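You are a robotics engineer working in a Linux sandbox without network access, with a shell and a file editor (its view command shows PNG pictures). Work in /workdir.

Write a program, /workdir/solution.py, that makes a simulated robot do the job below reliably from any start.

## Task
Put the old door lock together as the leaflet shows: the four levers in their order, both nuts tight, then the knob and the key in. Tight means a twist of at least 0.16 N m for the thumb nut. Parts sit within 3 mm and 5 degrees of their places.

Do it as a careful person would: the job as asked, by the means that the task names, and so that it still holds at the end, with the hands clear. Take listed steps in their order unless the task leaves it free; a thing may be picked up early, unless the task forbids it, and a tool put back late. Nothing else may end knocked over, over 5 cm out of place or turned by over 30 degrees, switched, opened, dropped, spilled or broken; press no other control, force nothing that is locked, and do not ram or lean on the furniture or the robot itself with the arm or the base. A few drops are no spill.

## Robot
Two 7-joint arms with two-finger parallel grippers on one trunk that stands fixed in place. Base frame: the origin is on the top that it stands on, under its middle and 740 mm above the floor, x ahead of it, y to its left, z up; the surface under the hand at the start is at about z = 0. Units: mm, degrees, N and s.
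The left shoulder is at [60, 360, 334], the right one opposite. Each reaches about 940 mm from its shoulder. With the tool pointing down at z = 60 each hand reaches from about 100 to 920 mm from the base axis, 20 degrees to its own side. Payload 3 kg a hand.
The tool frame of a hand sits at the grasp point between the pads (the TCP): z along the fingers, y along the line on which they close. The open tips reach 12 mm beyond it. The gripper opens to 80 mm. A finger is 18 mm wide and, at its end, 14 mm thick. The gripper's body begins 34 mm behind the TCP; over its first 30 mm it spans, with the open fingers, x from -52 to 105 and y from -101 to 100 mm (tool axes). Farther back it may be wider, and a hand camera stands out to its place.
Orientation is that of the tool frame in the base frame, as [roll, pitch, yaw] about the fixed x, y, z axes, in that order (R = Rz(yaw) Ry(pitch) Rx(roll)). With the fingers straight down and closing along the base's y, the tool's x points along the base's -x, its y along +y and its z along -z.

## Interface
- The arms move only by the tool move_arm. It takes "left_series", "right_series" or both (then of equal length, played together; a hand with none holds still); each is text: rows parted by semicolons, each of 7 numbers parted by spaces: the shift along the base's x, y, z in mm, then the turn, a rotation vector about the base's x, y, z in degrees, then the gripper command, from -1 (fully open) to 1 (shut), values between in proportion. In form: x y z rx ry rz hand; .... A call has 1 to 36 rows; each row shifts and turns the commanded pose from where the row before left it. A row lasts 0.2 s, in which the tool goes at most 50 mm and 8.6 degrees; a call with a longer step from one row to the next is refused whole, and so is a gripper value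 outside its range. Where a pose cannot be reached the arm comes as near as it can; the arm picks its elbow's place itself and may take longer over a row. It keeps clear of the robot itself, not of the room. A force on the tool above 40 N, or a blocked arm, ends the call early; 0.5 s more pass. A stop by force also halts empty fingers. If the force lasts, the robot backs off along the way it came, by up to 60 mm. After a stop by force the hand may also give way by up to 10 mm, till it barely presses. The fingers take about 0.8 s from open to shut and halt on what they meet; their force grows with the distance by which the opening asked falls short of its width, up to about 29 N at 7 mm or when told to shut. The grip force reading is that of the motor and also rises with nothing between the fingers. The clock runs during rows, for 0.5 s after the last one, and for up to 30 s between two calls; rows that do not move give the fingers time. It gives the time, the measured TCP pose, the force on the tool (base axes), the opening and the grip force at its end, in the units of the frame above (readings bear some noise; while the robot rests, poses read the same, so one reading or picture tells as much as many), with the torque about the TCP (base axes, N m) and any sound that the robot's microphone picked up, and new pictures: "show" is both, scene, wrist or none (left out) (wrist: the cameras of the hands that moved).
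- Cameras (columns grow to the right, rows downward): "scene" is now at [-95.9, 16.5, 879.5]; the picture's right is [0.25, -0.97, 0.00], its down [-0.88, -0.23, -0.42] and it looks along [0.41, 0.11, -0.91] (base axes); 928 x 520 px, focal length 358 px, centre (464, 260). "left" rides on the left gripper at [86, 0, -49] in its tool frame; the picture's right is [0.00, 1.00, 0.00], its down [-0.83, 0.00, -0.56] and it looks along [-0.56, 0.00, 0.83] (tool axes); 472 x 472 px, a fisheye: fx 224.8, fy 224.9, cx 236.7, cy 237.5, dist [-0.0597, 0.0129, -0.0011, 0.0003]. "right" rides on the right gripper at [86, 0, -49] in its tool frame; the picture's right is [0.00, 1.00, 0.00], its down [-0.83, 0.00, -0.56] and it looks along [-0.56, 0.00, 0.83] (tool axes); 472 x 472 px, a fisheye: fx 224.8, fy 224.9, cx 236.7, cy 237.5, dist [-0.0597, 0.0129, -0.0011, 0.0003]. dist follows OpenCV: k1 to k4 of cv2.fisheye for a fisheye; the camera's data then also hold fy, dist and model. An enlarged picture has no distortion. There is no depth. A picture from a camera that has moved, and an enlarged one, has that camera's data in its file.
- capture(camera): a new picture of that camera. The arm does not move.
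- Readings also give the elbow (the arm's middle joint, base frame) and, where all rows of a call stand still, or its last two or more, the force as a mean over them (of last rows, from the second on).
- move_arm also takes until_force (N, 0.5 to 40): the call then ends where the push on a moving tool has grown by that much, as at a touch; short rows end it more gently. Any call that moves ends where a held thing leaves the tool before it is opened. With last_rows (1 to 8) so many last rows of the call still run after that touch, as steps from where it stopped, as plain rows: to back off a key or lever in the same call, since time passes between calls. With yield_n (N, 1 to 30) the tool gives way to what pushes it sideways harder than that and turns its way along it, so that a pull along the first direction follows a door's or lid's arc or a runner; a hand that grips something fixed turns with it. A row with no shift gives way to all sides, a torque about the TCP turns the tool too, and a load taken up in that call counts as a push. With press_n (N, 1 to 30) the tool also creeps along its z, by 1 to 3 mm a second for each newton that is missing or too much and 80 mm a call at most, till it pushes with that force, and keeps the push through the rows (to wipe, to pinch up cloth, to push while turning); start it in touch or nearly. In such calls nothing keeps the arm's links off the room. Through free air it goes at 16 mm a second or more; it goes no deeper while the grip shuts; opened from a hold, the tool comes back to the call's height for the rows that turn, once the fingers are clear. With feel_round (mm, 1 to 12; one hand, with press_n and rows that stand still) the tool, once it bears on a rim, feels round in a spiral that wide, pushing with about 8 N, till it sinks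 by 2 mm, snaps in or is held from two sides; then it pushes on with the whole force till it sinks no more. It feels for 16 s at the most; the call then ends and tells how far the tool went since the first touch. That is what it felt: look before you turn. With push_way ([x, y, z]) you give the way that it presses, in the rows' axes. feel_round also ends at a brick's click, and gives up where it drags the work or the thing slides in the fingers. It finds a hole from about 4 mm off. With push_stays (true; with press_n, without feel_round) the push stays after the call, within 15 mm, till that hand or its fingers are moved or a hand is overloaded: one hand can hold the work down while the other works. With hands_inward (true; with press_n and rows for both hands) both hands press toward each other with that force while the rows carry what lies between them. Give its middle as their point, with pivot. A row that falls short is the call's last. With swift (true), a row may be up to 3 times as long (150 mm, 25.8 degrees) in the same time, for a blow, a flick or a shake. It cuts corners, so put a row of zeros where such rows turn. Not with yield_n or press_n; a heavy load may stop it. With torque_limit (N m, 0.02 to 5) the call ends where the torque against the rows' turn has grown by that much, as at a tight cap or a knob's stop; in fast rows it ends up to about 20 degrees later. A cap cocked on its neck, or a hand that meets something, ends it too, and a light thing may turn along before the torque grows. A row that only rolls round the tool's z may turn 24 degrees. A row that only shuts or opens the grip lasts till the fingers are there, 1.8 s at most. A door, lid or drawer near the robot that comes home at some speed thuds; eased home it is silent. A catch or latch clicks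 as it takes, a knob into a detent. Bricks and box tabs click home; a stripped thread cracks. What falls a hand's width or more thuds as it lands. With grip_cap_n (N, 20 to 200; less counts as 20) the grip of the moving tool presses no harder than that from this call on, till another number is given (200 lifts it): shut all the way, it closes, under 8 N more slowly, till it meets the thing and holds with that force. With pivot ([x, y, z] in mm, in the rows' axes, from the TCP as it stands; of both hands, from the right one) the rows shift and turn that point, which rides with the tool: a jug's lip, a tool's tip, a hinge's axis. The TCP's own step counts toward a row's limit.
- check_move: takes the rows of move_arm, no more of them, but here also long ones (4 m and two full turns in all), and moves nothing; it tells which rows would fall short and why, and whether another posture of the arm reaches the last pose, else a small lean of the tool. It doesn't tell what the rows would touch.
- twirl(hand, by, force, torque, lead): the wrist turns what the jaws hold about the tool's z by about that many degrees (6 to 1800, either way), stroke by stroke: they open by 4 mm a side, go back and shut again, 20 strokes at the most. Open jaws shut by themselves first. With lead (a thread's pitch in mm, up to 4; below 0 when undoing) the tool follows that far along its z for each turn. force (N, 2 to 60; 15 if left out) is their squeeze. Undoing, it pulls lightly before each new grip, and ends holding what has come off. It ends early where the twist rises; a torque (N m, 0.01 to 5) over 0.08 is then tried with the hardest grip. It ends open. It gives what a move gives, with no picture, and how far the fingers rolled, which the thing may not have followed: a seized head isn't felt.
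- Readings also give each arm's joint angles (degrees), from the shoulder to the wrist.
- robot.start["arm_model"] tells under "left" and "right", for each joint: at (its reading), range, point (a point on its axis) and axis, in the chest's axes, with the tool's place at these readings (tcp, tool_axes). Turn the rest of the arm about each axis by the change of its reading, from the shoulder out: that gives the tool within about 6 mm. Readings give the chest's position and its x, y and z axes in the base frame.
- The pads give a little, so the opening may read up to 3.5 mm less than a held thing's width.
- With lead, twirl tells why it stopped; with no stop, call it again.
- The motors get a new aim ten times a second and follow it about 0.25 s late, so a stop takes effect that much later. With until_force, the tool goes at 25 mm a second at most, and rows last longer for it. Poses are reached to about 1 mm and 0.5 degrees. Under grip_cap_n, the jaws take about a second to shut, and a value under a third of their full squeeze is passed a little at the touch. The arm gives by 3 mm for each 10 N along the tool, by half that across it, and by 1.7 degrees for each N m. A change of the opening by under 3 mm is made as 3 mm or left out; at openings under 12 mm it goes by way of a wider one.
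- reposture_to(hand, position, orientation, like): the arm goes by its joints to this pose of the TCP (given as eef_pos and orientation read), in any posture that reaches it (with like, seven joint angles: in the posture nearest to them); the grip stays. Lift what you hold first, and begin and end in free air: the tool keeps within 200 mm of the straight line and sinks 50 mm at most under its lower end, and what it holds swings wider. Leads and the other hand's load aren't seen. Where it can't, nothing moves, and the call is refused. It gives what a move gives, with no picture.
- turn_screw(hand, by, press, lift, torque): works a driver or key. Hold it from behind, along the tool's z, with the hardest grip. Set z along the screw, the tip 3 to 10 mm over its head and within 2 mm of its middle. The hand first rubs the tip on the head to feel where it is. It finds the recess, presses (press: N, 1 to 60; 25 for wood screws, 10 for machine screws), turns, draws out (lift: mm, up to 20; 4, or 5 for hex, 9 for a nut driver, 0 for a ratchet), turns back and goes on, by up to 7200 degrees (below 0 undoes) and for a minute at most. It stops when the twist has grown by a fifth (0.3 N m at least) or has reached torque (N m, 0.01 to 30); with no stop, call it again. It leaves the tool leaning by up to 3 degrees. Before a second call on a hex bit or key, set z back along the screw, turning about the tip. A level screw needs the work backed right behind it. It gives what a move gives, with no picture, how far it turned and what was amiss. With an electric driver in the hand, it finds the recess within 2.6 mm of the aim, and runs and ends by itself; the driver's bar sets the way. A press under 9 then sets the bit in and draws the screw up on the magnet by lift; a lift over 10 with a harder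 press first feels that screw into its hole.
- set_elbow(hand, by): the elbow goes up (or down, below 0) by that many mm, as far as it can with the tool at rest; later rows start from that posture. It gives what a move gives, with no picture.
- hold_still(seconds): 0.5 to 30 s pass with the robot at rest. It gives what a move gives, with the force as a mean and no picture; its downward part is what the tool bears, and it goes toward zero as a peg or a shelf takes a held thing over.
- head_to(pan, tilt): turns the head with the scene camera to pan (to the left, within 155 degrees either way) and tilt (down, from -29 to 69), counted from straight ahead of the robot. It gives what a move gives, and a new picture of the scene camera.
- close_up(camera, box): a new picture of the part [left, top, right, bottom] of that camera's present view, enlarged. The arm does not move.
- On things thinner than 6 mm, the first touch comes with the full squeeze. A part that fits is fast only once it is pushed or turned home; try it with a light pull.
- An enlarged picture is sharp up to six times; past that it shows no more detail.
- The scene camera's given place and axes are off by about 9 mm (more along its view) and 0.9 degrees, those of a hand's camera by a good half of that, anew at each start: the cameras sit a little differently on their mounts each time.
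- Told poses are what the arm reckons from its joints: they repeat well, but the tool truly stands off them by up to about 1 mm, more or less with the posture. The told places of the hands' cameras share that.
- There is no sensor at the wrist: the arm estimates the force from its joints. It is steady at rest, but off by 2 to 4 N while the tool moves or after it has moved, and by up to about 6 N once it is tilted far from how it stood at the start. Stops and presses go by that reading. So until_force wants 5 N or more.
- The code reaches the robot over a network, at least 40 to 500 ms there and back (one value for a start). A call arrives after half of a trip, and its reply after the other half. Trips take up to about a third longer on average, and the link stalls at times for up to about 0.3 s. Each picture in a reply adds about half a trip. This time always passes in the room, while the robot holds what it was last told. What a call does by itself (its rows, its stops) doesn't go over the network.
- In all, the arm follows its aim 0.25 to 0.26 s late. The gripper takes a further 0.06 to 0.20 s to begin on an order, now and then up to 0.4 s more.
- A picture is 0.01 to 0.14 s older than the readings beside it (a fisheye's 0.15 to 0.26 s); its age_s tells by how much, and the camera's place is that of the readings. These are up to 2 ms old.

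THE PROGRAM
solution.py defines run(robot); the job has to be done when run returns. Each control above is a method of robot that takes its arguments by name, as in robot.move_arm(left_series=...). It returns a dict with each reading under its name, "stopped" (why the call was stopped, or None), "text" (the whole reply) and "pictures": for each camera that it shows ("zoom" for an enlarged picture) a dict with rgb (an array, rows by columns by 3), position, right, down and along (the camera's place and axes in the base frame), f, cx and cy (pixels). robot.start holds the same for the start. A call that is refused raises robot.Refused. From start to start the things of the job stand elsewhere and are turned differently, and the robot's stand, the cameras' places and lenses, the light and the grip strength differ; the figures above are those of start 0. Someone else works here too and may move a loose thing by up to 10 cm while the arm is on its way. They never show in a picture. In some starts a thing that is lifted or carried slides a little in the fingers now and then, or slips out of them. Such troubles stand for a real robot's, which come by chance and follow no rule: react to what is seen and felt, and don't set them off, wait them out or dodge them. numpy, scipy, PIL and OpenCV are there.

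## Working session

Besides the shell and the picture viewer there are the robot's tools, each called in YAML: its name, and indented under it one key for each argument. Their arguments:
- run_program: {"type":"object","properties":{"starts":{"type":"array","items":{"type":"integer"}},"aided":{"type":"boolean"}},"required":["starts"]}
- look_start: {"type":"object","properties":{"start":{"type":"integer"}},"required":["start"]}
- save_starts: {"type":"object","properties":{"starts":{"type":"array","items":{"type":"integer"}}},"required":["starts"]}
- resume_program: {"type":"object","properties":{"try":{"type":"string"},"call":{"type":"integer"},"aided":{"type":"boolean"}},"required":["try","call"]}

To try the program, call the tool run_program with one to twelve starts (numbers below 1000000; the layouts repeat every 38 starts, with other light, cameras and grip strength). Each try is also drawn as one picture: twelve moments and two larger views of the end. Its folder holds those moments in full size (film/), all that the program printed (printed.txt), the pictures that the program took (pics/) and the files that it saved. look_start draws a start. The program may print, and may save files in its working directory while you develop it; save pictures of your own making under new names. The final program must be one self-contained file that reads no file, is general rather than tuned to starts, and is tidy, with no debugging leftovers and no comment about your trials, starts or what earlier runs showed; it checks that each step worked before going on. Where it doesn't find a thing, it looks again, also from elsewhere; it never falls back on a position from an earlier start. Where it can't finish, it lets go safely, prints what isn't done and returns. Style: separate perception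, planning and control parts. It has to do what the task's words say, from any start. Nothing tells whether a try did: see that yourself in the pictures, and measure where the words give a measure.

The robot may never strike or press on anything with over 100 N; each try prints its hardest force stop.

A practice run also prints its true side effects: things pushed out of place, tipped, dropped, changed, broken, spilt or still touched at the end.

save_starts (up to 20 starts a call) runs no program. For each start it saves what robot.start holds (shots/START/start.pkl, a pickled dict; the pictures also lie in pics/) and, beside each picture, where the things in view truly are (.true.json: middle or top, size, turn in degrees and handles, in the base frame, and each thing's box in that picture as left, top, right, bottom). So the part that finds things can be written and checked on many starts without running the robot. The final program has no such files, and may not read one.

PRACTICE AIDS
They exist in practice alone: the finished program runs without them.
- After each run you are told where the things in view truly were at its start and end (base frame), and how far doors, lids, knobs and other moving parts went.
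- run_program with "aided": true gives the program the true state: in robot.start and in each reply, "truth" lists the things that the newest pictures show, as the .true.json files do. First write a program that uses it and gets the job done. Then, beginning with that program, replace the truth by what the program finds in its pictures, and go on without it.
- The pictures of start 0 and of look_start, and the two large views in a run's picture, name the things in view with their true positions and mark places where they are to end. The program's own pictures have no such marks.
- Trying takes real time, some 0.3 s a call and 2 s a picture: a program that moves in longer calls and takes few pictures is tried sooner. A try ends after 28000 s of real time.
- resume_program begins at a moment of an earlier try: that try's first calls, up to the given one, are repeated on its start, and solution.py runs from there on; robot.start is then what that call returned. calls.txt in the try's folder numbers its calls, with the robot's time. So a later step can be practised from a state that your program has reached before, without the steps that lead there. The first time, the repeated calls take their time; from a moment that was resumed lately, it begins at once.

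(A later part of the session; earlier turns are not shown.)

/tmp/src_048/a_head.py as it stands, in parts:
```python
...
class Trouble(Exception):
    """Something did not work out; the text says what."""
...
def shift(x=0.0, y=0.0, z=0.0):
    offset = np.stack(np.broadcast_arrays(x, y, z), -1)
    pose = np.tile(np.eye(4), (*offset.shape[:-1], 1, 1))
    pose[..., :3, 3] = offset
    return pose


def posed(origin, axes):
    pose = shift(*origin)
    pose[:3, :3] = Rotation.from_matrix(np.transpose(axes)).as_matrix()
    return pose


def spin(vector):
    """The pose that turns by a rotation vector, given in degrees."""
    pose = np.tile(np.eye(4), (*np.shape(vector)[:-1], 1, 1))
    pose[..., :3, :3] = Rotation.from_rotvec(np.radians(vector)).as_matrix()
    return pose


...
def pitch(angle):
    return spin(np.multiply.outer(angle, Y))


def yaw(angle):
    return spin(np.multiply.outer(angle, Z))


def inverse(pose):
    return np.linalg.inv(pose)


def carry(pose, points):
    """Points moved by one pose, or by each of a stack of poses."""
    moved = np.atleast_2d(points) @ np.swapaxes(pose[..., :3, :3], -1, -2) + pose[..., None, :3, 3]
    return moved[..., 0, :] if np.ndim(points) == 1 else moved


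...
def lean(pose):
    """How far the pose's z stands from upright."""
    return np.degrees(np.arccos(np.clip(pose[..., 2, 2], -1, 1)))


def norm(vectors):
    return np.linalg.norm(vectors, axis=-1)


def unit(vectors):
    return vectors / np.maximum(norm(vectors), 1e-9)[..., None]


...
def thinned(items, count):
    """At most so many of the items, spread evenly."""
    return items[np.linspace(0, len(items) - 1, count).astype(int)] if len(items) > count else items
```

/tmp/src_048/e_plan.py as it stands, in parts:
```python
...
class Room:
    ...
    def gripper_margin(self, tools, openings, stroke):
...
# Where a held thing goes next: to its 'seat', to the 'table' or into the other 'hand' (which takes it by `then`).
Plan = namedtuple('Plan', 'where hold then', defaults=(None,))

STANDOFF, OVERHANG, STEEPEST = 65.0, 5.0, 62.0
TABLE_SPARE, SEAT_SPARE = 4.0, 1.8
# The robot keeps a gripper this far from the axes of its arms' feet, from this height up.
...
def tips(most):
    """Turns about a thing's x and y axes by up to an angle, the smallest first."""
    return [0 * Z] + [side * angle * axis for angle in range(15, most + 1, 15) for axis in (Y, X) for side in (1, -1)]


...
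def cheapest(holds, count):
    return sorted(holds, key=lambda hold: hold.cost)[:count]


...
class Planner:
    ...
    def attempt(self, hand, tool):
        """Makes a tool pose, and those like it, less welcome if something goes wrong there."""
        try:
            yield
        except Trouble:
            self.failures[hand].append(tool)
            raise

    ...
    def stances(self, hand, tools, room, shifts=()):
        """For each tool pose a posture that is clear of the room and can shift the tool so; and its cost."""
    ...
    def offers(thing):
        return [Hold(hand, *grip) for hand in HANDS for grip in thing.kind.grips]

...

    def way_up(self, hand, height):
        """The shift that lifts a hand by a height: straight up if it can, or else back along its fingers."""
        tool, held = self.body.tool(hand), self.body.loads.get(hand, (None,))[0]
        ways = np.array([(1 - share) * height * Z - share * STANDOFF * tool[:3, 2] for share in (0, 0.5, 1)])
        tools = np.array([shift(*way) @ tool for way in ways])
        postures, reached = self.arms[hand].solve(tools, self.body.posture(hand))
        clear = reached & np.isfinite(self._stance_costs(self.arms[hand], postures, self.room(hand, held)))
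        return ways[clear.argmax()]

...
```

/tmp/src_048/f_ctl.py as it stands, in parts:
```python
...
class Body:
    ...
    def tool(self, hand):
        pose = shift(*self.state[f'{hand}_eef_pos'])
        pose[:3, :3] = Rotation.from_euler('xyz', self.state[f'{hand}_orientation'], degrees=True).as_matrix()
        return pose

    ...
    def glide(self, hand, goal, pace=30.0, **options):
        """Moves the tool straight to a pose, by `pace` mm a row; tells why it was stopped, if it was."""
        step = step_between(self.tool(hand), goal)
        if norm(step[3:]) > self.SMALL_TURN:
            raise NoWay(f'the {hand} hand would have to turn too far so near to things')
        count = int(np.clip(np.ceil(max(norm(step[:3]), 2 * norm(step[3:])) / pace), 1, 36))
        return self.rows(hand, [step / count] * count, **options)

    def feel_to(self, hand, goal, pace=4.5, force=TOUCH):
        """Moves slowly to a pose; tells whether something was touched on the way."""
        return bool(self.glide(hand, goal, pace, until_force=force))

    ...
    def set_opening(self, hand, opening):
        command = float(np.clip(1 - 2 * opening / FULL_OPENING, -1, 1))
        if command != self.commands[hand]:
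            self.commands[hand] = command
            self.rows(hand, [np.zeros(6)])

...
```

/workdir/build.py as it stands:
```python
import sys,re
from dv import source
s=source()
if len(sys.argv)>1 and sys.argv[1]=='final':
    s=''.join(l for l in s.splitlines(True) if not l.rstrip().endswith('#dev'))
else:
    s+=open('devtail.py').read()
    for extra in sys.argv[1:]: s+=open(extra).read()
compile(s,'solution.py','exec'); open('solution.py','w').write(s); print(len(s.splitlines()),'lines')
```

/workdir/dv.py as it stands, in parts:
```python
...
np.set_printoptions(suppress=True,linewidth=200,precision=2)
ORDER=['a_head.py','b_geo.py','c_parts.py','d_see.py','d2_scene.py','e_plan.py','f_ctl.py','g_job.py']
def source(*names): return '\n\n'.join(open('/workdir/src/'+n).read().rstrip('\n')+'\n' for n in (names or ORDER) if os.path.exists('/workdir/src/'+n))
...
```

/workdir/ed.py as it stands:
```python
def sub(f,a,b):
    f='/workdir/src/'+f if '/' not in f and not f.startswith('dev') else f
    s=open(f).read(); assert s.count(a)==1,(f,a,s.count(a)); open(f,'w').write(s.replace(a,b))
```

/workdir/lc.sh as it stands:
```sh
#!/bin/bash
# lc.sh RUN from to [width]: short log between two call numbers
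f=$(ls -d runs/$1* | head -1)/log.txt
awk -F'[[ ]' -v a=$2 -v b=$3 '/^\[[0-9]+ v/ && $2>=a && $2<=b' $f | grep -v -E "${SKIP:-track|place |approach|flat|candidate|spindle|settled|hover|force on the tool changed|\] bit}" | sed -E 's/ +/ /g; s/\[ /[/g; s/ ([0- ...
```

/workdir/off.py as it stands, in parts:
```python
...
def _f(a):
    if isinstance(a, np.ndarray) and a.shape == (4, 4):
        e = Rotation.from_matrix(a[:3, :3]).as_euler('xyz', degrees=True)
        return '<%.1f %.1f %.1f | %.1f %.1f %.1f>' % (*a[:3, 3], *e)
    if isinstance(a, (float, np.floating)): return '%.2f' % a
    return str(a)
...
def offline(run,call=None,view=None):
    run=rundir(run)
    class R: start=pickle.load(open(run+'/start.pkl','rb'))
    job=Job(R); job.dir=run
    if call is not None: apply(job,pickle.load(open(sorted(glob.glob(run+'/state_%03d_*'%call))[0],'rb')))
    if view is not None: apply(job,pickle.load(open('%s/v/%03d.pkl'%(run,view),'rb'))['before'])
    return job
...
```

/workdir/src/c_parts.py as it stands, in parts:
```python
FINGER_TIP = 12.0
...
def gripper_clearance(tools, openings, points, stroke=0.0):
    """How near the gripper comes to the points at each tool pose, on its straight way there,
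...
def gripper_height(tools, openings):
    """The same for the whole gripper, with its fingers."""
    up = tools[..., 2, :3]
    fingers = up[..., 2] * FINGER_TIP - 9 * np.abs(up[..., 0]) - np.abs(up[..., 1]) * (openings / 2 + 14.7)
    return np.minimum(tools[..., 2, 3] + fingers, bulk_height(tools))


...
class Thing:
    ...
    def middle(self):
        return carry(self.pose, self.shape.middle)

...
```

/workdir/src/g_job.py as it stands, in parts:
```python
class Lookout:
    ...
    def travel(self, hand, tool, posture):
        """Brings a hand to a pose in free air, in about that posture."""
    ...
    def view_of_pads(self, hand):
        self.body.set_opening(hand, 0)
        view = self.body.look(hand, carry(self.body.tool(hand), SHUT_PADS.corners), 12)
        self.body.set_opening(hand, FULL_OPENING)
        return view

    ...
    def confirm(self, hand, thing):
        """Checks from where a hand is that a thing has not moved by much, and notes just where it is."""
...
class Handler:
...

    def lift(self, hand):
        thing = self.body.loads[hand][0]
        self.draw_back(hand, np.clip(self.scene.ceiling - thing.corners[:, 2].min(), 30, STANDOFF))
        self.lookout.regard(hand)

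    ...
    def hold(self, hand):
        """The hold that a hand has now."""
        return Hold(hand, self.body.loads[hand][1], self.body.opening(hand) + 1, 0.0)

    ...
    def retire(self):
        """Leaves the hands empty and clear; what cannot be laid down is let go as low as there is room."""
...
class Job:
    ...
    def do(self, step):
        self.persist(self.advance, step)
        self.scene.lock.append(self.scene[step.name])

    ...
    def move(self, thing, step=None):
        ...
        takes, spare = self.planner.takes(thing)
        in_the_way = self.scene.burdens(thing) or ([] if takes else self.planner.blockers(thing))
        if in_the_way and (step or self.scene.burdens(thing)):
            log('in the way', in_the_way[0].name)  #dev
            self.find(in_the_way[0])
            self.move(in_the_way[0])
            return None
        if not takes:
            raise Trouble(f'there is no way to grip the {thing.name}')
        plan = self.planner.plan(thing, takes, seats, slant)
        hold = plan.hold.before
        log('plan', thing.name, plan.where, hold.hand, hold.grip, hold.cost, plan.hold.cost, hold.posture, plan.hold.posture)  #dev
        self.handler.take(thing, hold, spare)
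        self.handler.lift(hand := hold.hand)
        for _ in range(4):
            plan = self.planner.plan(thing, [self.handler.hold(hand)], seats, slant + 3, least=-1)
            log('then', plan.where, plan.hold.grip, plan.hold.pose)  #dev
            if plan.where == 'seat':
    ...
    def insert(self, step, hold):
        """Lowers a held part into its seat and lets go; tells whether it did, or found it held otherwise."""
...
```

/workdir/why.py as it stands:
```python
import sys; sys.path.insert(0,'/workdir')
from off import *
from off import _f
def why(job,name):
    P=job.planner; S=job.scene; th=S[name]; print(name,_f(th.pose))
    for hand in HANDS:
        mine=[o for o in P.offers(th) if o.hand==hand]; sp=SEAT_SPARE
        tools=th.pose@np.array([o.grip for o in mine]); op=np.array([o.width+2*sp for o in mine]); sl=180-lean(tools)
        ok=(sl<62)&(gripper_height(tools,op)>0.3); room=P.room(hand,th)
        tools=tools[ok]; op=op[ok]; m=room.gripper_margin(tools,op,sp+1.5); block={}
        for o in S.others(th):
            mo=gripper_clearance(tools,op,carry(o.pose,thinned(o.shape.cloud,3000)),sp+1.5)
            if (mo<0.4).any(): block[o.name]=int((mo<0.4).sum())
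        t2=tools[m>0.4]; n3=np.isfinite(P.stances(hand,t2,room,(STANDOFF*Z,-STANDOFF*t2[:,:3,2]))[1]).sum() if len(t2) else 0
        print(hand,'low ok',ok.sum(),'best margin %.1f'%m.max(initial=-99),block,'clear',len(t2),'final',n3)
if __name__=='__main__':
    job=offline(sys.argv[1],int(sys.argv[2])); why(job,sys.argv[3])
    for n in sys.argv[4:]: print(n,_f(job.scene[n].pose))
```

```bash
cd /workdir; export OPENBLAS_NUM_THREADS=1; cp -r src /tmp/src_050; cat > /tmp/e.py <<'E'
import sys; sys.path.insert(0,'/workdir')
from ed import sub
sub('e_plan.py','''Plan = namedtuple('Plan', 'where hold then', defaults=(None,))
''','''Plan = namedtuple('Plan', 'where hold then', defaults=(None,))
# A push with the finger tips: the tool's pose and posture where it begins, and the shift that it makes.
Push = namedtuple('Push', 'hand tool posture opening way cost')
''')
sub('e_plan.py','''    def way_up(self, hand, height):
''','''    def push(self, thing):
        """A push that brings a thing which cannot be gripped to where it can."""
        points, room = carry(thing.pose, thinned(thing.shape.cloud, 300)), self.room(HANDS[0], thing)
        low, high = np.reshape(self.scene.table, (2, 2)).T
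        gap, pushes = min(room.tree.query(points)[0].min() - 1, 4), []
        for angle, length in itertools.product(range(0, 360, 20), (35, 70, 110)):
            way = length * yaw(angle)[:3, 0]
            passed, end = points + np.linspace(0, 1, 12)[:, None, None] * way, (thing.middle + way)[:2]
            if room.tree.query(passed)[0].min() > gap and np.all((low + 60 < end) & (end < high - 60)):
                holds = self.holds(thing, (shift(*way) @ thing.pose)[None], self.offers(thing), TABLE_SPARE, 30)[0]
                if holds:
                    pushes += [push._replace(cost=push.cost + np.mean([hold.cost for hold in holds[:5]]))
                               for hand in HANDS for push in self._pushes_along(hand, thing, angle, length)]
        if not pushes:
            raise Trouble(f'there is no way to grip the {thing.name}')
        return cheapest(pushes, 1)[0]

    def _pushes_along(self, hand, thing, angle, length):
        """The possible pushes in one direction, with the fingers side by side behind a thing."""
        points, room = carry(thing.pose, thinned(thing.shape.cloud, 600)), self.room(hand, thing)
        frame = shift(*thing.middle[:2]) @ yaw(angle)
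        along, across, up = carry(inverse(frame), points).T
        opening = np.clip(np.ptp(across) / 2 - 12, 0, 50)
        behind = along[np.abs(across) < opening / 2 + 18].min() - 15
        tools = np.array([frame @ shift(behind - back) @ pitch(180 + tilt) @ yaw(turn) @ shift(z=-FINGER_TIP)
                          for back in (0, 12) for tilt in range(-45, 46, 15) for turn in (0, 180)])
        openings, way = np.full(len(tools), opening), (length + 6) * frame[:3, 0]
        tools[:, 2, 3] += max(up.min(), 0) + 1 - gripper_height(tools, openings)
        clear = gripper_clearance(tools, openings, points) > 2.5
        for share in np.linspace(0, 1, 8):
            clear &= room.gripper_margin(shift(*share * way) @ tools, openings, 0) > 0.5
        tools = tools[clear]
        postures, costs = self.stances(hand, tools, room, (-STANDOFF * tools[:, :3, 2], way / 2, way))
        costs += (180 - lean(tools)) / 15 + abs(behind) / 20
        return [Push(hand, tools[k], postures[k], opening, way, costs[k]) for k in np.flatnonzero(np.isfinite(costs))]

    def way_up(self, hand, height):
''')
sub('g_job.py','''    def lift(self, hand):
''','''    def push(self, thing, push):
        """Pushes a thing along the table with the finger tips."""
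        hand = push.hand
        self.lookout.travel(hand, push.tool @ shift(z=-STANDOFF), push.posture)
        self.body.set_opening(hand, push.opening)
        with self.planner.attempt(hand, push.tool):
            if not self.lookout.confirm(hand, thing):
                raise Trouble(f'the {thing.name} is no longer where it was')
            self.body.feel_to(hand, push.tool)
            if norm(self.body.tool(hand)[:3, 3] - push.tool[:3, 3]) > 2.5:
                raise Trouble(f'the fingers do not get behind the {thing.name}')
        self.body.feel_to(hand, shift(*push.way) @ push.tool, force=10)
        thing.pose = shift(*self.body.tool(hand)[:2, 3] - push.tool[:2, 3]) @ thing.pose
        thing.inspected, thing.fallen = False, True
        self.body.glide(hand, shift(*-5 * unit(push.way)) @ self.body.tool(hand))
        self.body.glide(hand, self.body.tool(hand) @ shift(z=-STANDOFF), 15)
        self.body.set_opening(hand, 30)

    def lift(self, hand):
''')
sub('g_job.py','''            raise Trouble(f'there is no way to grip the {thing.name}')
        plan = self.planner.plan(thing, takes''','''            self.handler.push(thing, self.planner.push(thing))
            return None
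        plan = self.planner.plan(thing, takes''')
E
python3 /tmp/e.py; cat > /tmp/w.py <<'E'
import sys,time; sys.path.insert(0,'/workdir')
from why import *
from off import _f
job=offline('050_start20',view=131)
S=job.scene;P=job.planner
t=time.time(); p=P.push(S['latch']); print(time.time()-t,p.hand,_f(p.tool),p.posture,p.opening,p.way,p.cost)
E
python3 /tmp/w.py; cat resume.py; cat drop.py
```

```text
# resume.py RUN CALL [extra.py]: builds a dev solution that goes on from the state saved at that call
import sys,glob,pickle,base64,os,subprocess
run=glob.glob('runs/'+sys.argv[1]+'*')[0]; f=sorted(glob.glob(run+'/state_%03d_*'%int(sys.argv[2])))[0]
st=pickle.load(open(f,'rb')); start=pickle.load(open(run+'/start.pkl','rb'))
for p in start['pictures'].values(): p.pop('rgb',None)
def plain(o):
    import numpy as np
    if isinstance(o,np.ndarray): return {'__a':o.tolist()}
    if isinstance(o,np.generic): return o.item()
    if isinstance(o,dict): return {k:plain(v) for k,v in o.items()}
    if isinstance(o,(list,tuple)): return [plain(v) for v in o]
    return o
open('/tmp/res_extra.py','w').write('\n_SAVED = %r\n'%base64.b64encode(pickle.dumps(plain((st,start)))).decode())
subprocess.run(['python3','build.py','/tmp/res_extra.py']+sys.argv[3:]); print(run,f)
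# test harness: lets some parts fall once over or near the lock, and ends a run that gets nowhere
_insert, _advance = Job.insert, Job.advance
_H = {'rng': None, 'count': {}}
DROPS, DROP = 3, None
def _dropping_insert(self, step, hold):
    if _H['rng'] is None:
        _H['rng'] = r = np.random.default_rng(int(abs(self.scene['knob'].pose[0, 3] * 1000)) if self.scene['knob'].pose is not None else 0)
        near = any(self.scene[n].pose is not None and norm(np.abs(self.scene[n].middle[:2]) - [60, 360]) < 145 for n in ('first nut', 'second nut'))
        _H['drop'] = list(DROP if DROP is not None else ['knob', 'key'][:DROPS] if near else r.choice([s.name for s in STEPS], DROPS, replace=False))
        log('WILL DROP', _H['drop'])
    if step.name not in _H['drop']: return _insert(self, step, hold)
    _H['drop'].remove(step.name); r = _H['rng']
    b, hand, thing = self.body, hold.hand, self.scene[step.name]
    self.lookout.travel(hand, shift(z=STANDOFF) @ hold.pose @ hold.grip, hold.posture)
    off = r.normal(size=2) * r.choice([4, 20])
    b.glide(hand, nudged(b.tool(hand), np.array([*off, -r.uniform(0, 12), *np.clip(r.normal(size=3) * 5, -7, 7)])))
    b.loads.pop(hand); w = b.opening(hand)
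    b.set_opening(hand, min(w + 8, 80)); b.rise(hand, 10); b.set_opening(hand, 0)
    log('FAKE DROP', step.name, off); thing.inspected, thing.fallen = False, True; mark('dropped')
    raise Slip(thing)
Job.insert = _dropping_insert
def _counted(self, step):
    _H['count'][step.name] = n = _H['count'].get(step.name, 0) + 1
    if n > 8: log('TROUBLE GAVE UP', step.name); raise Lost('dev limit')
    return _advance(self, step)
Job.advance = _countedTraceback (most recent call last):
  File "/tmp/w.py", line 6, in <module>
    t=time.time(); p=P.push(S['latch']); print(time.time()-t,p.hand,_f(p.tool),p.posture,p.opening,p.way,p.cost)
                     ~~~~~~^^^^^^^^^^^^
  File "sol", line 1672, in push
off.Trouble: there is no way to grip the latch
```

```bash
cd /workdir; export OPENBLAS_NUM_THREADS=1; cat > /tmp/w.py <<'E'
import sys,time; sys.path.insert(0,'/workdir')
from why import *
from off import _f
job=offline('050_start20',view=131)
S=job.scene;self=P=job.planner; thing=S['latch']
points, room = carry(thing.pose, thinned(thing.shape.cloud, 300)), self.room(HANDS[0], thing)
gap=min(room.tree.query(points)[0].min() - 1, 4); print(gap)
for angle, length in itertools.product(range(80, 260, 20), (35, 70, 110)):
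    way = length * yaw(angle)[:3, 0]
    passed, end = points + np.linspace(0, 1, 12)[:, None, None] * way, (thing.middle + way)[:2]
    m=room.tree.query(passed)[0].min()
    holds = self.holds(thing, (shift(*way) @ thing.pose)[None], self.offers(thing), TABLE_SPARE, 30)[0]
    print(angle,length,'%.1f'%m,len(holds),len(self._pushes_along('left',thing,angle,length)))
E
python3 /tmp/w.py
```

```text
-0.3663121997897384
80 35 0.6 0 0
80 70 0.6 0 0
80 110 0.6 0 0
100 35 0.6 2 0
100 70 0.6 14 0
100 110 0.6 19 0
120 35 0.5 4 0
120 70 0.6 24 0
120 110 0.6 30 0
140 35 0.6 8 0
140 70 0.6 24 0
140 110 0.6 30 0
160 35 0.6 5 0
160 70 0.6 19 0
160 110 0.6 24 0
180 35 0.6 5 0
180 70 0.6 9 0
180 110 0.6 10 0
200 35 0.3 3 0
200 70 0.4 3 0
200 110 0.2 1 0
220 35 0.3 0 0
220 70 0.3 1 0
220 110 0.4 0 0
240 35 0.2 0 0
240 70 0.6 0 0
240 110 0.6 0 0
```

```bash
cd /workdir; export OPENBLAS_NUM_THREADS=1; cat > /tmp/e.py <<'E'
import sys,re; sys.path.insert(0,'/workdir')
from ed import sub
s=open('src/e_plan.py').read()
a=s.index('    def push(self, thing):'); b=s.index('    def way_up(self')
s=s[:a]+'''    def push(self, thing):
        """A push that brings a thing which cannot be gripped toward where it can."""
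        points, room = carry(thing.pose, thinned(thing.shape.cloud, 300)), self.room(HANDS[0], thing)
        low, high = np.reshape(self.scene.table, (2, 2)).T
        pushes = []
        for angle in range(0, 360, 30):
            ways = np.outer(np.arange(0, 101, 10), yaw(angle)[:3, 0])
            crowded = np.sum(room.tree.query(points + ways[:, None])[0] < 5, 1)
            ends = (thing.middle + ways)[:, :2]
            free = np.logical_and.accumulate(crowded <= crowded[0]) & (np.minimum(ends - low, high - ends).min(1) > 60)
            ways = ways[free][3::2]
            holds = self.holds(thing, shift(*ways.T) @ thing.pose, self.offers(thing), TABLE_SPARE, 30)
            costs = [norm(way) / 50 + 10 / max(len(some), 1e-3) for way, some in zip(ways, holds)]
            if min(costs, default=np.inf) < 15:
                pushes += [push._replace(cost=push.cost + min(costs)) for hand in HANDS
                           for push in self._pushes(hand, thing, ways[np.argmin(costs)])]
        if not pushes:
            raise Trouble(f'there is no way to grip the {thing.name}')
        return cheapest(pushes, 1)[0]

    def _pushes(self, hand, thing, way):
        """The possible pushes of a thing along a way, with the shut fingers behind its middle or nearer an end."""
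        points, room = carry(thing.pose, thinned(thing.shape.cloud, 600)), self.room(hand, thing)
        frame = posed(thing.middle * [1, 1, 0], [unit(way), np.cross(Z, unit(way)), Z])
        along, across, up = carry(inverse(frame), points).T
        leans = [0 * Z] + [angle * yaw(bearing)[:3, 0] for angle in (20, 40) for bearing in range(0, 360, 60)]
        turns = np.array([spin(lean_) @ yaw(turn) @ pitch(180) for lean_ in leans for turn in range(0, 360, 45)])
        for aside in np.array([0, 0.6, -0.6]) * np.ptp(across) / 2:
            behind = along[np.abs(across - aside) < 14].min(initial=0)
            tools = frame @ shift(behind - 21, aside) @ turns @ shift(z=-FINGER_TIP)
            tools[:, 2, 3] += max(up.min(), 0) + 1 - gripper_height(tools, 0)
            tools, stroke = tools[gripper_clearance(tools, np.zeros(len(tools)), points) > 2.5], way + 10 * unit(way)
            for share in np.linspace(0, 1, 8):
                tools = tools[room.gripper_margin(shift(*share * stroke) @ tools, np.zeros(len(tools)), 0) > 0.5]
            postures, costs = self.stances(hand, tools, room, (-STANDOFF * tools[:, :3, 2], stroke / 2, stroke))
            costs += (180 - lean(tools)) / 20 + abs(aside) / 12 + np.abs(tools[:, :3, 1] @ unit(way))
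            yield from (Push(hand, tools[k], postures[k], stroke, costs[k]) for k in np.flatnonzero(np.isfinite(costs)))

'''+s[b:]
s=s.replace("'hand tool posture opening way cost'","'hand tool posture way cost'").replace("A push with the finger tips: the","A push with the shut fingers: the")
open('src/e_plan.py','w').write(s)
sub('g_job.py','''        self.body.set_opening(hand, push.opening)
''','''        self.body.set_opening(hand, 0)
''')
E
python3 /tmp/e.py; cat > /tmp/w.py <<'E'
import sys,time; sys.path.insert(0,'/workdir')
from why import *
from off import _f
job=offline('050_start20',view=131)
S=job.scene;P=job.planner
t=time.time(); p=P.push(S['latch']); print(time.time()-t,p.hand,_f(p.tool),p.posture,p.way,p.cost)
E
python3 /tmp/w.py
```

```text
5.8502209186553955 left <697.0 270.1 44.3 | -141.0 9.6 -161.6> [-32.74  49.07  40.72 114.08  41.93  10.53 -33.26] [-51.96  30.     0.  ] 6.033969375861135
```

```bash
cd /workdir; export OPENBLAS_NUM_THREADS=1; cat > /tmp/e.py <<'E'
import sys,re; sys.path.insert(0,'/workdir')
from ed import sub
sub('e_plan.py','''            tools, stroke = tools[gripper_clearance(tools, np.zeros(len(tools)), points) > 2.5], way + 10 * unit(way)
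''','''            tools = tools[carry(tools, FINGER_TIP * Z)[:, 2] < min(up.max() + 1.5, up.min() + 10)]
            tools, stroke = tools[gripper_clearance(tools, np.zeros(len(tools)), points) > 2.5], way + 10 * unit(way)
''')
sub('e_plan.py','for angle in (20, 40) for bearing in range(0, 360, 60)]','for angle in (15, 35) for bearing in range(0, 360, 45)]')
E
python3 /tmp/e.py; python3 /tmp/w.py; cat devtail.py | head -120
```

```text
4.930693864822388 left <717.1 303.7 16.0 | -180.0 35.0 150.0> [-25.21  52.3   27.47 115.94  -7.34 -12.03 -35.24] [-51.96  30.     0.  ] 10.466917478234073


# ---- development only ----
import os as _os, pickle as _pickle, time as _time, warnings as _w
_w.filterwarnings('ignore', 'Gimbal')
np.set_printoptions(suppress=True, linewidth=220, precision=2)
_D = {'calls': 0, 'views': 0, 't0': _time.time()}
def _f(a):
    if isinstance(a, np.ndarray) and a.shape == (4, 4):
        e = Rotation.from_matrix(a[:3, :3]).as_euler('xyz', degrees=True)
        return '<%.1f %.1f %.1f | %.1f %.1f %.1f>' % (*a[:3, 3], *e)
    if isinstance(a, (float, np.floating)): return '%.2f' % a
    return str(a)
def log(*a):
    with open('log.txt', 'a') as f: f.write('[%d v%d %ds] ' % (_D['calls'], _D['views'], _time.time() - _D['t0']) + ' '.join(map(_f, a)) + '\n')
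def watch(job):
    body, scene = job.body, job.scene
    _D.update(body=body, scene=scene, job=job); _os.makedirs('v', exist_ok=True)
    _pickle.dump({k: v for k, v in body.robot.start.items() if k != 'truth'}, open('start.pkl', 'wb'))
def snapshot():
    b, s = _D['body'], _D['scene']
    return dict(poses={n: t.pose for n, t in s.things.items()}, corr={h: c.correction for h, c in b.cameras.items()}, lock=[t.name for t in s.lock],
                loads={h: (t.name, g) for h, (t, g) in b.loads.items()}, commands=dict(b.commands), calls=_D['calls'], gaps=dict(b.gaps),
                table=s.table, inspected={n: t.inspected for n, t in s.things.items()}, fallen=[n for n, t in s.things.items() if t.fallen], to_do=[t.name for t in _D['job'].to_do],
                state={k: v for k, v in b.state.items() if k not in ('pictures', 'truth', 'arm_model')})
def mark(name):
    _pickle.dump(snapshot(), open('state_%03d_%s.pkl' % (_D['calls'], name.replace(' ', '_')), 'wb')); import resource; log('=====', name, '(%d MB)' % (resource.getrusage(0).ru_maxrss / 1000))
_call = Body.call
def _logged_call(self, control, **arguments):
    if control != 'close_up' and _D.get('pending'):
        for k in _D.pop('pending'): _pickle.dump(snapshot(), open('v/%03d.after' % k, 'wb'))
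    _D['calls'] += 1
    try: reply = _call(self, control, **arguments)
    except Slip as e: log('SLIP', e, self.state['stopped']); raise
    except Trouble as e: log('REFUSED', e, str(arguments)[:400], self.state['left_joint angles'], self.state['right_joint angles']); _D['calls'] -= 1; raise
    if reply.get('stopped'): log('stopped', control, reply['stopped'])
    with open('replies.txt', 'a') as f: f.write('#%d %s %s\n%s\n' % (_D['calls'], control, str(arguments)[:300], reply['text'][:2500].split('truth')[0]))
    if control == 'close_up':
        p = dict(reply['pictures']['zoom']); cv2.imwrite('v/%03d.png' % _D['views'], np.asarray(p.pop('rgb'))[..., ::-1])
        h = arguments['camera']
        _pickle.dump(dict(pic=p, hand=h, tool=self.tool(h), opening=self.opening(h), before=snapshot(), truth=reply.get('truth')), open('v/%03d.pkl' % _D['views'], 'wb'))
        _D.setdefault('pending', []).append(_D['views']); _D['views'] += 1
    return reply
Body.call = _logged_call
_run = run
def _unplain(o):
    if isinstance(o, dict): return np.array(o['__a']) if '__a' in o else {k: _unplain(v) for k, v in o.items()}
    return [_unplain(v) for v in o] if isinstance(o, list) else o
def _resumed(robot):
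    import base64
    st, start = _unplain(_pickle.loads(base64.b64decode(_SAVED)))
    class R:
        def __getattr__(self, k): return start if k == 'start' else getattr(robot, k)
    job = Job(R()); b, s = job.body, job.scene
    b.state = {**b.state, **st['state'], **robot.start}
    for n, p in st['poses'].items(): s[n].pose = p; s[n].inspected = st['inspected'][n]; s[n].fallen = n in st.get('fallen', ())
    for h, c in st['corr'].items(): b.cameras[h].correction = c
    s.lock = [s[n] for n in st['lock']]; s.table = st['table']
    b.loads = {h: (s[n], g) for h, (n, g) in st['loads'].items()}; b.commands = st['commands']; b.gaps = st['gaps']
    job.to_do = [t for t in STEPS if t.name in st['to_do']]; _D['calls'] = st['calls']
    job.lookout.explore = lambda: None
    return job
def run(robot):
    try:
        if '_SAVED' in globals(): globals().get('experiment', Job.run)(_resumed(robot))
        else: _run(robot)
    except Exception:
        import traceback; log(traceback.format_exc()); print(traceback.format_exc()[-700:])
    mark('end')
```

```bash
cd /workdir; export OPENBLAS_NUM_THREADS=1; cat > /tmp/x.py <<'E'
def experiment(job):
    job.to_do[:] = job.to_do[:1]
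    job.do(job.to_do[0])
    job.handler.retire()
E
python3 resume.py 050_start20 602 /tmp/x.py
```

```text
2788 lines
runs/050_start20 runs/050_start20/state_602_end.pkl
```

resume_program:
  try: "runs/050_start20"
  call: 602
  aided: true

```text
start 20: the program ran to its end; ended at 2145 s after 79 calls; force stops 0; side effects: none; picture: runs/051_start20/film.png
truly, at the start (base frame, mm): dead bolt middle [224.0, 205.0, 8.0], turned -38.0 degrees; brass lock lever middle [361.0, 454.0, 16.0], turned -5.0 degrees; steel lock lever middle [351.0, 354.0, 16.0], turned -5.0 degrees; copper lock lever middle [365.0, 503.0, 16.0], turned -5.0 degrees; black lock lever middle [355.0, 404.0, 16.0], turned -5.0 degrees; latch bolt middle [289.0, 400.0, 15.0], turned 49.0 degrees; brass follower middle [451.0, -13.0, 11.0], turned 42.0 degrees; lock cover middle [300.0, -177.0, 9.0], turned -97.0 degrees; white door knob middle [118.0, -64.0, 33.0], turned 139.0 degrees; iron door key middle [441.0, -236.0, 43.0], turned -88.0 degrees; thumb nut middle [229.0, 88.0, 8.0], turned 71.0 degrees; thumb nut middle [328.0, -369.0, 8.0], turned -58.0 degrees; leaflet middle [617.0, -19.0, 133.0], turned -81.0 degrees; knob block middle [439.0, -188.0, 13.0], turned -88.0 degrees; lock case middle [350.0, 50.0, 30.0], turned -90.0 degrees; lock parts board middle [355.0, 378.0, 8.0], turned -95.0 degrees
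truly, at the end (base frame, mm): dead bolt middle [327.0, 87.0, 24.0], turned -89.0 degrees; brass lock lever middle [327.0, 69.0, 20.0], turned -90.0 degrees; steel lock lever middle [327.0, 69.0, 23.0], turned -90.0 degrees; copper lock lever middle [328.0, 68.0, 25.0], turned -90.0 degrees; black lock lever middle [328.0, 68.0, 28.0], turned -90.0 degrees; latch bolt middle [374.0, 66.0, 22.0], turned -90.0 degrees; brass follower middle [350.0, 10.0, 27.0], turned 90.0 degrees; lock cover middle [300.0, -177.0, 9.0], turned -97.0 degrees; white door knob middle [118.0, -64.0, 33.0], turned 139.0 degrees; iron door key middle [441.0, -236.0, 43.0], turned -88.0 degrees; thumb nut middle [229.0, 88.0, 8.0], turned 71.0 degrees; thumb nut middle [328.0, -369.0, 8.0], turned -58.0 degrees
```

```bash
cd /workdir; python3 build.py; SKIP='track|flat|candid|approach' ./lc.sh 051_start20 600 700 170 | head -50
```

```text
2782 lines
[607 v2] refine latch 0.83 <678.4 276.1 12.1 | -179.4 0.1 -116.2> [0.83 0.74
[607 v2] sits? latch [308.49 208.11 -16.42 -40.99 -175.15 0.13]
[622 v5] refine latch 0.58 <648.4 293.8 9.8 | -160.1 0.7 -93> [0.58 0.54
[622 v5] sits? latch [280.56 227.45 -16.7 4.44 160.13 0.06]
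[622 v5] plan latch hand left <-25 -0 -7.1 | 0 -0.6 -180> 5.32 5.32
[629 v7] stopped move_arm stopped in row 9 (left hand): the force on the tool changed by as much as was asked
[629 v7] TROUBLE the fingers do not get to the latch 
[635 v9] refine latch 0.69 <648.4 294.3 11.9 | -175.8 0.6 -93.4> [0.69 0.69
[635 v9] sits? latch [278.79 227.95 -16.42 -5.58 -179.81 0.17]
[635 v9] plan latch hand left <-49 0 -2.2 | 0 0 0> 2.44 2.44
[644 v11] gap 15.60 15.70
[646 v12] then hand <-48.8 -0.1 -1.9 | 0.5 0 0> <337.8 6.8 300.2 | -126.3 -32.3 -160.7>
[660 v17] gap 7.10 7.50
[664 v18] then seat <5.9 -0.1 13 | 179.9 -0.3 -0.1> <377.6 66 16.4 | 0.1 -0.1 -90.1>
[672 v22] aim [-0.17 1. -26.63 -0.04 0.35 -0.29] grip <5.9 -0.2 13.2 | 179.4 -0.3 -0.1>
[673 v22] settled [-0.17 -0.1 -20.23 -0.04 0.35 -0.29]
[673 v22] ===== hover latch (283 MB)
[674 v22] press [0.47 0.3 0.73 -0.06 -0.25 -0.21] [0, 1.1, 4.9]
[678 v24] sits? latch [0.32 0.27 0.52 -0.47 1.04 -0.18]
[678 v24] latch miss -0.21
[681 v24] ===== end (283 MB)
```

```bash
cd /workdir; cat build.py; cat src/b_geo.py; sed -n 1,250p src/d_see.py
```

```text
import sys,re
from dv import source
s=source()
if len(sys.argv)>1 and sys.argv[1]=='final':
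    s=''.join(l for l in s.splitlines(True) if not l.rstrip().endswith('#dev'))
else:
    s+=open('devtail.py').read()
    for extra in sys.argv[1:]: s+=open(extra).read()
compile(s,'solution.py','exec'); open('solution.py','w').write(s); print(len(s.splitlines()),'lines')
# ---------------------------------------------------------------------------------------------
# Shapes
# ---------------------------------------------------------------------------------------------

class Solid:
    """A convex piece of one material."""

    def __init__(self, points, material):
        points = np.asarray(points, float)
        hull = ConvexHull(points)
        self.material = material
        self.corners = points[hull.vertices]
        self.planes = np.unique(np.round(hull.equations, 5) + 0.0, axis=0)
        self.triangles = points[hull.simplices]
        self.normals = hull.equations[:, :3]
        self.edges = [(*points[np.delete(hull.simplices[i], k)], self.normals[i], self.normals[j])
                      for i, others in enumerate(hull.neighbors) for k, j in enumerate(others)
                      if j > i and self.normals[i] @ self.normals[j] < 0.9999]

    def distance(self, points):
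        """How far points lie outside; below zero they lie inside."""
        return (points @ self.planes[:, :3].T + self.planes[:, 3]).max(-1)

    def hides(self, points, eye):
        outside = points @ self.planes[:, :3].T + self.planes[:, 3] + 0.2
        rate = (eye - points) @ self.planes[:, :3].T
        crossing = -outside / np.where(np.abs(rate) < 1e-9, 1e-9, rate)
        entry = np.where(rate <= -1e-9, crossing, 0).max(1)
        leave = np.where(rate > -1e-9, crossing, 1).min(1)
        return np.maximum(entry, 0) < np.minimum(leave, 1)


def circle(x, y, radius, sides=24):
    angles = np.arange(sides) * 2 * np.pi / sides
    return np.column_stack([x + radius * np.cos(angles), y + radius * np.sin(angles)])


def rectangle(x0, x1, y0, y1):
    return np.array([(x0, y0), (x1, y0), (x1, y1), (x0, y1)], float)


def rounded(x0, x1, y0, y1, radius):
    centres = rectangle(x0 + radius, x1 - radius, y0 + radius, y1 - radius)
    return np.concatenate([circle(x, y, radius, 16) for x, y in centres])


def raised(outline, z):
    return np.column_stack([outline, np.full(len(outline), float(z))])


def prism(outline, z0, z1, material):
    return Solid(np.concatenate([raised(outline, z0), raised(outline, z1)]), material)


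def block(x0, x1, y0, y1, z0, z1, material):
    return prism(rectangle(x0, x1, y0, y1), z0, z1, material)


def lathed(x, y, profile, material, sides=24):
    """A round piece about an upright axis; the profile lists (radius, z)."""
    return Solid(np.concatenate([raised(circle(x, y, r, sides), z) for r, z in profile]), material)


class Shape:
    """A thing made of solids, with holes (anticlockwise outline, z of the rim, +1 up or -1 down).

    It holds points along its edges and points on its faces, to compare with pictures."""

    def __init__(self, solids, holes=(), spacing=2.0):
        self.solids = solids
        self.corners = np.concatenate([solid.corners for solid in solids])
        self.middle = (self.corners.min(0) + self.corners.max(0)) / 2
        self.radius = norm(self.corners - self.middle).max()
        self._sample_edges(holes, spacing)
        self._sample_faces(holes, 1.3 * spacing)
        self.cloud = np.concatenate([self.points, self.skin])

    def _sample_edges(self, holes, spacing):
        edges = [(*edge, solid.material) for solid in self.solids for edge in solid.edges]
        for outline, z, facing in holes:
            rim = raised(np.asarray(outline, float), z)
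            material = min(self.solids, key=lambda solid: solid.distance(rim).mean()).material
            for a, b in zip(rim, np.roll(rim, -1, 0)):
                wall = np.cross([0, 0, 1], b - a) / norm(b - a)
                edges.append((a, b, np.array([0, 0, facing]), wall, material))
        rim_start = sum(len(solid.edges) for solid in self.solids)
        rows = []
        for k, (a, b, first, second, material) in enumerate(edges):
            count = int(np.ceil(norm(b - a) / spacing))
            rows += [(a + (b - a) * (i + 0.5) / count, (b - a) / norm(b - a), first, second,
                      norm(b - a) / count / spacing, k >= rim_start, material) for i in range(count)]
        columns = [np.array(column) for column in zip(*rows)]
        points, _, first, second, _, rims, _ = columns
        keep = rims | np.all([self.distance(points + a * first + b * second) > -0.05
                              for a, b in ((0.2, 0.2), (0.3, -0.15), (-0.15, 0.3))], 0)
        (self.points, self.tangents, self.first, self.second, self.shares, self.rims,
         self.materials) = (column[keep] for column in columns)
        self.sharp = np.sum(self.first * self.second, 1) < 0.8

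    def _sample_faces(self, holes, spacing):
        random = np.random.default_rng(0)
        points, normals, materials = [], [], []
        for solid in self.solids:
            a, b, c = solid.triangles.transpose(1, 0, 2)
            filled = np.cumsum(norm(np.cross(b - a, c - a)) / 2 / spacing ** 2)
            which = np.searchsorted(filled, np.arange(0.5, filled[-1]))
            weights = random.dirichlet([1, 1, 1], len(which))
            points.append(np.einsum('ij,ijk->ik', weights, solid.triangles[which]))
            normals.append(solid.normals[which])
            materials += [solid.material] * len(which)
        points, normals = np.concatenate(points), np.concatenate(normals)
        keep = self.distance(points + 0.3 * normals) > 0.1
        for outline, z, _ in holes:
            contour = np.asarray(outline, np.float32)
            for k in np.flatnonzero(np.abs(points[:, 2] - z) < 0.1):
                keep[k] &= cv2.pointPolygonTest(contour, tuple(points[k, :2]), False) < 0
        self.skin, self.skin_normals = points[keep], normals[keep]
        self.skin_materials = np.array(materials)[keep]

    def distance(self, points):
        return np.min([solid.distance(points) for solid in self.solids], 0)

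    def hides(self, points, eye):
        return np.any([solid.hides(points, eye) for solid in self.solids], 0)

    def edges_seen(self, eye):
        """Which edge points show from an eye (in the shape's frame), and whether they are outline."""
        sight = eye - self.points
        first, second = np.sum(self.first * sight, 1) > 0, np.sum(self.second * sight, 1) > 0
        outline = first != second
        seen = np.flatnonzero(np.where(self.rims, first, outline | (self.sharp & first & second)))
        seen = seen[~self.hides(self.points[seen], eye)]
        return seen, outline[seen] | self.rims[seen]

    def skin_seen(self, eye):
        sight = eye - self.skin
        seen = np.flatnonzero(np.sum(self.skin_normals * sight, 1) > 0.25 * norm(sight))
        return seen[~self.hides(self.skin[seen], eye)]


# ---------------------------------------------------------------------------------------------
# Perception
# ---------------------------------------------------------------------------------------------

class Camera:
    """A hand's fisheye camera, with the correction that its told place needs."""
    WIDEST = 1.25

    def __init__(self, hand, picture, tool):
        self.hand = hand
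        self.told = inverse(tool) @ posed(picture['position'], [picture[axis] for axis in ('right', 'down', 'along')])
        self.correction = np.eye(4)
        self.matrix = np.array([[picture['f'], 0, picture['cx']], [0, picture['fy'], picture['cy']], [0, 0, 1.0]])
        self.bend = np.array(picture['dist'], float)

    @property
    def mount(self):
        return self.told @ self.correction

    def box(self, tool, points, margin):
        """The part of the fisheye picture whose enlargement shows the points and a margin round them."""
        seen = carry(inverse(tool @ self.mount), points)
        depth = np.maximum(seen[:, 2:], 20)
        low, high = ((seen[:, :2] - margin) / depth).min(0), ((seen[:, :2] + margin) / depth).max(0)
        low, high = np.clip([low, high], -self.WIDEST, self.WIDEST)
        half = max((high - low).max() / 2, 0.16)
        middle = np.clip((low + high) / 2, half - self.WIDEST, self.WIDEST - half)
        wanted = np.concatenate([middle - half, middle + half])

        def miss(box):
            corners = cv2.fisheye.undistortPoints(rectangle(*box[[0, 2, 1, 3]])[None], self.matrix, self.bend)[0]
            return np.concatenate([corners.min(0), corners.max(0)]) - wanted

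        first = cv2.fisheye.distortPoints(wanted.reshape(1, 2, 2), self.matrix, self.bend).ravel()
        return [int(round(value)) for value in least_squares(miss, first).x]


def tints(rgb, blur):
    """How bright, how yellow and how ruddy each pixel is."""
    red, green, blue = np.moveaxis(np.log(cv2.GaussianBlur(rgb.astype(np.float32), (0, 0), blur) + 4), -1, 0)
    return green, green - blue, red - green - 0.3 * (green - blue)


def likeness(rgb):
    """For each material, how much each pixel looks like it, from 0 to 255."""
    bright, yellow, ruddy = tints(rgb, 0.7)
    grey, golden, copper = 1 - soft_step(yellow, 0.17, 0.3), soft_step(yellow, 0.48, 0.68), soft_step(ruddy, 0.22, 0.35)
    wood = (1 - grey) * (1 - golden) * (1 - copper)
    light = bright - np.median(bright[wood > 0.5] if np.mean(wood > 0.5) > 0.05 else bright)
    maps = {'brass': golden * (1 - copper), 'copper': copper, 'wood': wood, 'paper': grey,
            'steel': grey * soft_step(light, -0.75, -0.45), 'white': grey * soft_step(light, -0.45, -0.15),
            'black': grey * soft_step(light, -0.3, -0.6), 'hole': soft_step(light, -0.6, -1.0),
            'iron': soft_step(yellow, 0.22, 0.08) * soft_step(light, 0.1, -0.2),
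            'mirror': np.maximum(grey, 0.6 * (1 - copper))}
    return {material: (255 * alike).astype(np.uint8) for material, alike in maps.items()}


class View:
    """An enlarged picture, with the pose and the opening of the gripper that took it.

    The camera's place is reckoned from the tool's, which is told more exactly."""
    DIRECTIONS = 8

    def __init__(self, picture, camera, tool, opening):
        self.camera, self.tool, self.blinds = camera, tool, [(gripper_shape(round(opening)), tool)]
        self.focal = picture['f']
        self.centre = np.array([picture['cx'], picture['cy']]) - 0.5
        self.rgb = np.asarray(picture['rgb'])
        self.size = np.array(self.rgb.shape[1::-1])
        self.lab = cv2.GaussianBlur(cv2.cvtColor(self.rgb.astype(np.float32) / 255, cv2.COLOR_RGB2Lab), (0, 0), 0.8)
        self.faint = 0.6 + np.median(norm(np.diff(self.lab, axis=0)))
        self._spread_edges = {}

    @property
    def pose(self):
        return self.tool @ self.camera.mount

    @property
    def eye(self):
        return self.pose[:3, 3]

    def project(self, points):
        """The pixels of points and their depths."""
        seen = carry(inverse(self.pose), points)
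        depth = np.maximum(seen[..., 2], 1.0)
        return self.centre + self.focal * seen[..., :2] / depth[..., None], depth

    def inside(self, pixels):
        return np.all((pixels > 3) & (pixels < self.size - 4), -1)

    def shows(self, points, others):
        """Which points lie in the picture, hidden neither by the gripper nor by other things."""
        shown = self.inside(self.project(points)[0])
        for shape, pose in self.blinds + [(thing.shape, thing.pose) for thing in others]:
            local, eye = carry(inverse(pose), points), carry(inverse(pose), self.eye)
            near = shown & (norm(np.cross(unit(local - eye), shape.middle - eye)) < shape.radius)
            if near.any():
                shown[near] = ~shape.hides(local[near], eye)
        return shown

    def open_pixels(self, others):
        """An image that is 255 where the picture shows the table's plane and nothing hides it."""
        pixels = lattice(np.arange(self.size[1] // 4), np.arange(self.size[0] // 4))[:, ::-1] * 4 + 1.5
        rays = raised((pixels - self.centre) / self.focal, 1) @ self.pose[:3, :3].T
        shown = self.shows(self.eye - rays * self.eye[2] / np.minimum(rays[:, 2:], -0.05), others)
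        return cv2.resize(255 * shown.astype(np.uint8).reshape(self.size[::-1] // 4), tuple(self.size))

    def look_up(self, image, pixels, *layers):
        column, row = np.moveaxis(np.clip(np.round(pixels), 0, self.size - 1).astype(int), -1, 0)
        return image[(*layers, row, column)] / 255

    def colours(self):
        return likeness(self.rgb)

    def edges(self):
        """For each direction, how clearly an edge runs that way through each pixel."""
        down, right = np.gradient(self.lab, axis=(0, 1))
        difference, product = np.sum(right ** 2 - down ** 2, -1), np.sum(right * down, -1)
        power = np.hypot(difference, 2 * product)
        along = np.arctan2(2 * product, difference) / 2 + np.pi / 2
        clear = 255 * power / (power + (1.6 * self.faint) ** 2)
        return [(clear * np.cos(along - k * np.pi / self.DIRECTIONS) ** 16).astype(np.uint8)
                for k in range(self.DIRECTIONS)]

    def edges_within(self, spread):
        """The same for edges that run within some pixels of each pixel. The last two answers are kept."""
        if spread not in self._spread_edges:
            disc = cv2.getStructuringElement(cv2.MORPH_ELLIPSE, (2 * spread + 1,) * 2)
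            maps = np.array([cv2.blur(cv2.dilate(layer, disc), (spread | 1,) * 2) for layer in self.edges])
            self._spread_edges = dict([*self._spread_edges.items(), (spread, maps)][-2:])
        return self._spread_edges[spread]


Edges = namedtuple('Edges', 'points normals offsets weights shares pixel')


def shown_edges(view, shape, pose, others):
    seen, _ = shape.edges_seen(carry(inverse(pose), view.eye))
    return seen[view.shows(carry(pose, shape.points[seen]), others)]


def find_edges(view, shape, pose, seen, reach):
    """For the shape's edge points, how far along their normals (base frame) the picture's edges lie."""
    points, tangents = carry(pose, shape.points[seen]), shape.tangents[seen] @ pose[:3, :3].T
    pixels, depth = view.project(points)
    normals = np.cross(unit(points - view.eye), tangents)
    shares, normals = shape.shares[seen] * norm(normals), unit(normals)
    along = unit(view.project(points + 0.1 * tangents)[0] - pixels)
    across = along[:, ::-1] * [-1, 1]
    scale = np.sum((view.project(points + 0.1 * normals)[0] - pixels) * across, 1) / 0.1
    scale = np.where(np.abs(scale) < 1e-3, 1e-3, scale)
    width = max(reach * np.median(np.abs(scale)), 2.0)
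    steps = np.arange(-np.ceil(width) - 1.5, np.ceil(width) + 1.6, 0.5)
    profile = 0
    for aside in (-2, 0, 2):
        grid = ((pixels + aside * along)[:, None] + steps[:, None] * across[:, None]).astype(np.float32)
        profile += cv2.remap(view.lab, grid[..., 0], grid[..., 1], cv2.INTER_LINEAR,
                             borderMode=cv2.BORDER_REPLICATE) / 3
    slope, steps = norm(profile[:, 2:] - profile[:, :-2]), steps[2:-2]
    before, here, after = slope[:, :-2], slope[:, 1:-1], slope[:, 2:]
    appeal = (here > before) * (here >= after) * here / (here + 2 * view.faint) * np.exp(-(steps / width) ** 2)
    best = np.arange(len(seen)), appeal.argmax(1)
    before, here, after, found = before[best], here[best], after[best], appeal[best] > 0
    offsets = steps[best[1]] + found * 0.25 * (before - after) / np.minimum(before - 2 * here + after, -1e-6)
    weights = found * here ** 2 / (here ** 2 + view.faint ** 2)
    return Edges(points, normals, offsets / scale, weights, shares, np.median(depth) / view.focal)


def fit(shape, pose, views, others, slack, reach, frame=None):
    """The pose near the given one in which the shape's edges lie on those of the views.

    slack tells how far it may have shifted along and turned about the axes of a frame (if none is
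    given, those of the base at the shape's middle); reach is how far off its edges may lie."""
    if frame is None:
        frame = shift(*carry(pose, shape.middle))
    start, step = inverse(frame) @ pose, np.zeros(6)
    reaches = [*np.geomspace(max(reach, 0.6), 0.6, 3 + int(2 * np.log(1 + reach))), 0.5]
    for count, reach in enumerate(reaches):
        if count % 3 == 0:
            sights = [(view, shown_edges(view, shape, pose, others)) for view in views]
        moved = frame @ nudged(np.eye(4), step)
        stiffness = np.diag(1 / np.square(slack))
        pull = -stiffness @ step
        for view, seen in sights:
            if len(seen) > 5:
                edges = find_edges(view, shape, pose, seen, reach)
                doubt = 0.1 + 0.3 * edges.pixel
                weights = edges.weights * edges.shares / (1 + (edges.offsets / (0.3 * reach + doubt / 2)) ** 2) ** 2
                weights *= min(1, 60 / edges.shares.sum()) / doubt ** 2
                torque = np.radians(np.cross(edges.points - moved[:3, 3], edges.normals))
                rates = np.hstack([edges.normals @ frame[:3, :3], torque @ frame[:3, :3]])
                stiffness += rates.T @ (rates * weights[:, None])
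                pull += rates.T @ (edges.offsets * weights)
        step += np.linalg.solve(stiffness, pull)
        pose = frame @ nudged(np.eye(4), step) @ start
    return pose


def matches(edges):
    """For each edge point, how clearly the picture has an edge just there."""
    return edges.weights * np.exp(-(edges.offsets / (0.3 + edges.pixel)) ** 2)


def evidence(shape, pose, views, others):
    """How much of a shape's edges the views bear out, less what they speak against."""
    sights = [(view, shown_edges(view, shape, pose, others)) for view in views]
    found = [find_edges(view, shape, pose, seen, 0.6) for view, seen in sights if len(seen) > 5]
    return sum(edges.shares @ (matches(edges) - 0.45) for edges in found)


def merit(edges, colours):
    return edges * (0.25 + 0.75 * colours)


def support(shape, pose, view, others):
    """How well a view bears out a pose, from 0 to 1, and which share of the shape it shows."""
    eye = carry(inverse(pose), view.eye)
    seen, skin = shown_edges(view, shape, pose, others), shape.skin_seen(eye)
    if len(seen) < 8 or not len(skin):
        return 0.0, 0.0
    edges = find_edges(view, shape, pose, seen, 0.6)
    points = carry(pose, shape.skin[skin])
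    shown = view.shows(points, others)
    pixels, materials = view.project(points[shown])[0], shape.skin_materials[skin][shown]
    colours = sum(view.look_up(view.colours[material], pixels[materials == material]).sum()
                  for material in set(materials))
    return merit(np.average(matches(edges), weights=edges.shares), colours / max(shown.sum(), 1)), shown.mean()


@functools.lru_cache(maxsize=4096)
def samples_seen(shape, offset):
    """48 edge points and a few points on the faces that show from an eye so far off the shape's middle."""
    eye = shape.middle + offset
    seen, _ = shape.edges_seen(eye)
    lengths = np.cumsum(shape.shares[seen] * norm(np.cross(unit(shape.points[seen] - eye), shape.tangents[seen])))
    return seen[np.searchsorted(lengths, (np.arange(48) + 0.5) / 48 * lengths[-1])], thinned(shape.skin_seen(eye), 32)


def rough_ratings(shape, poses, view, blur):
    """A quick rating of many poses, which forgives `blur` mm."""
    if len(poses) > 6000:
        return np.concatenate([rough_ratings(shape, half, view, blur) for half in np.array_split(poses, 2)])
    middles = carry(poses, shape.middle)
    pixels, depth = view.project(middles)
    ratings = np.zeros((len(poses), 2))
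    within = np.flatnonzero(view.inside(pixels))
    if not len(within):
        return ratings[:, 0]
```

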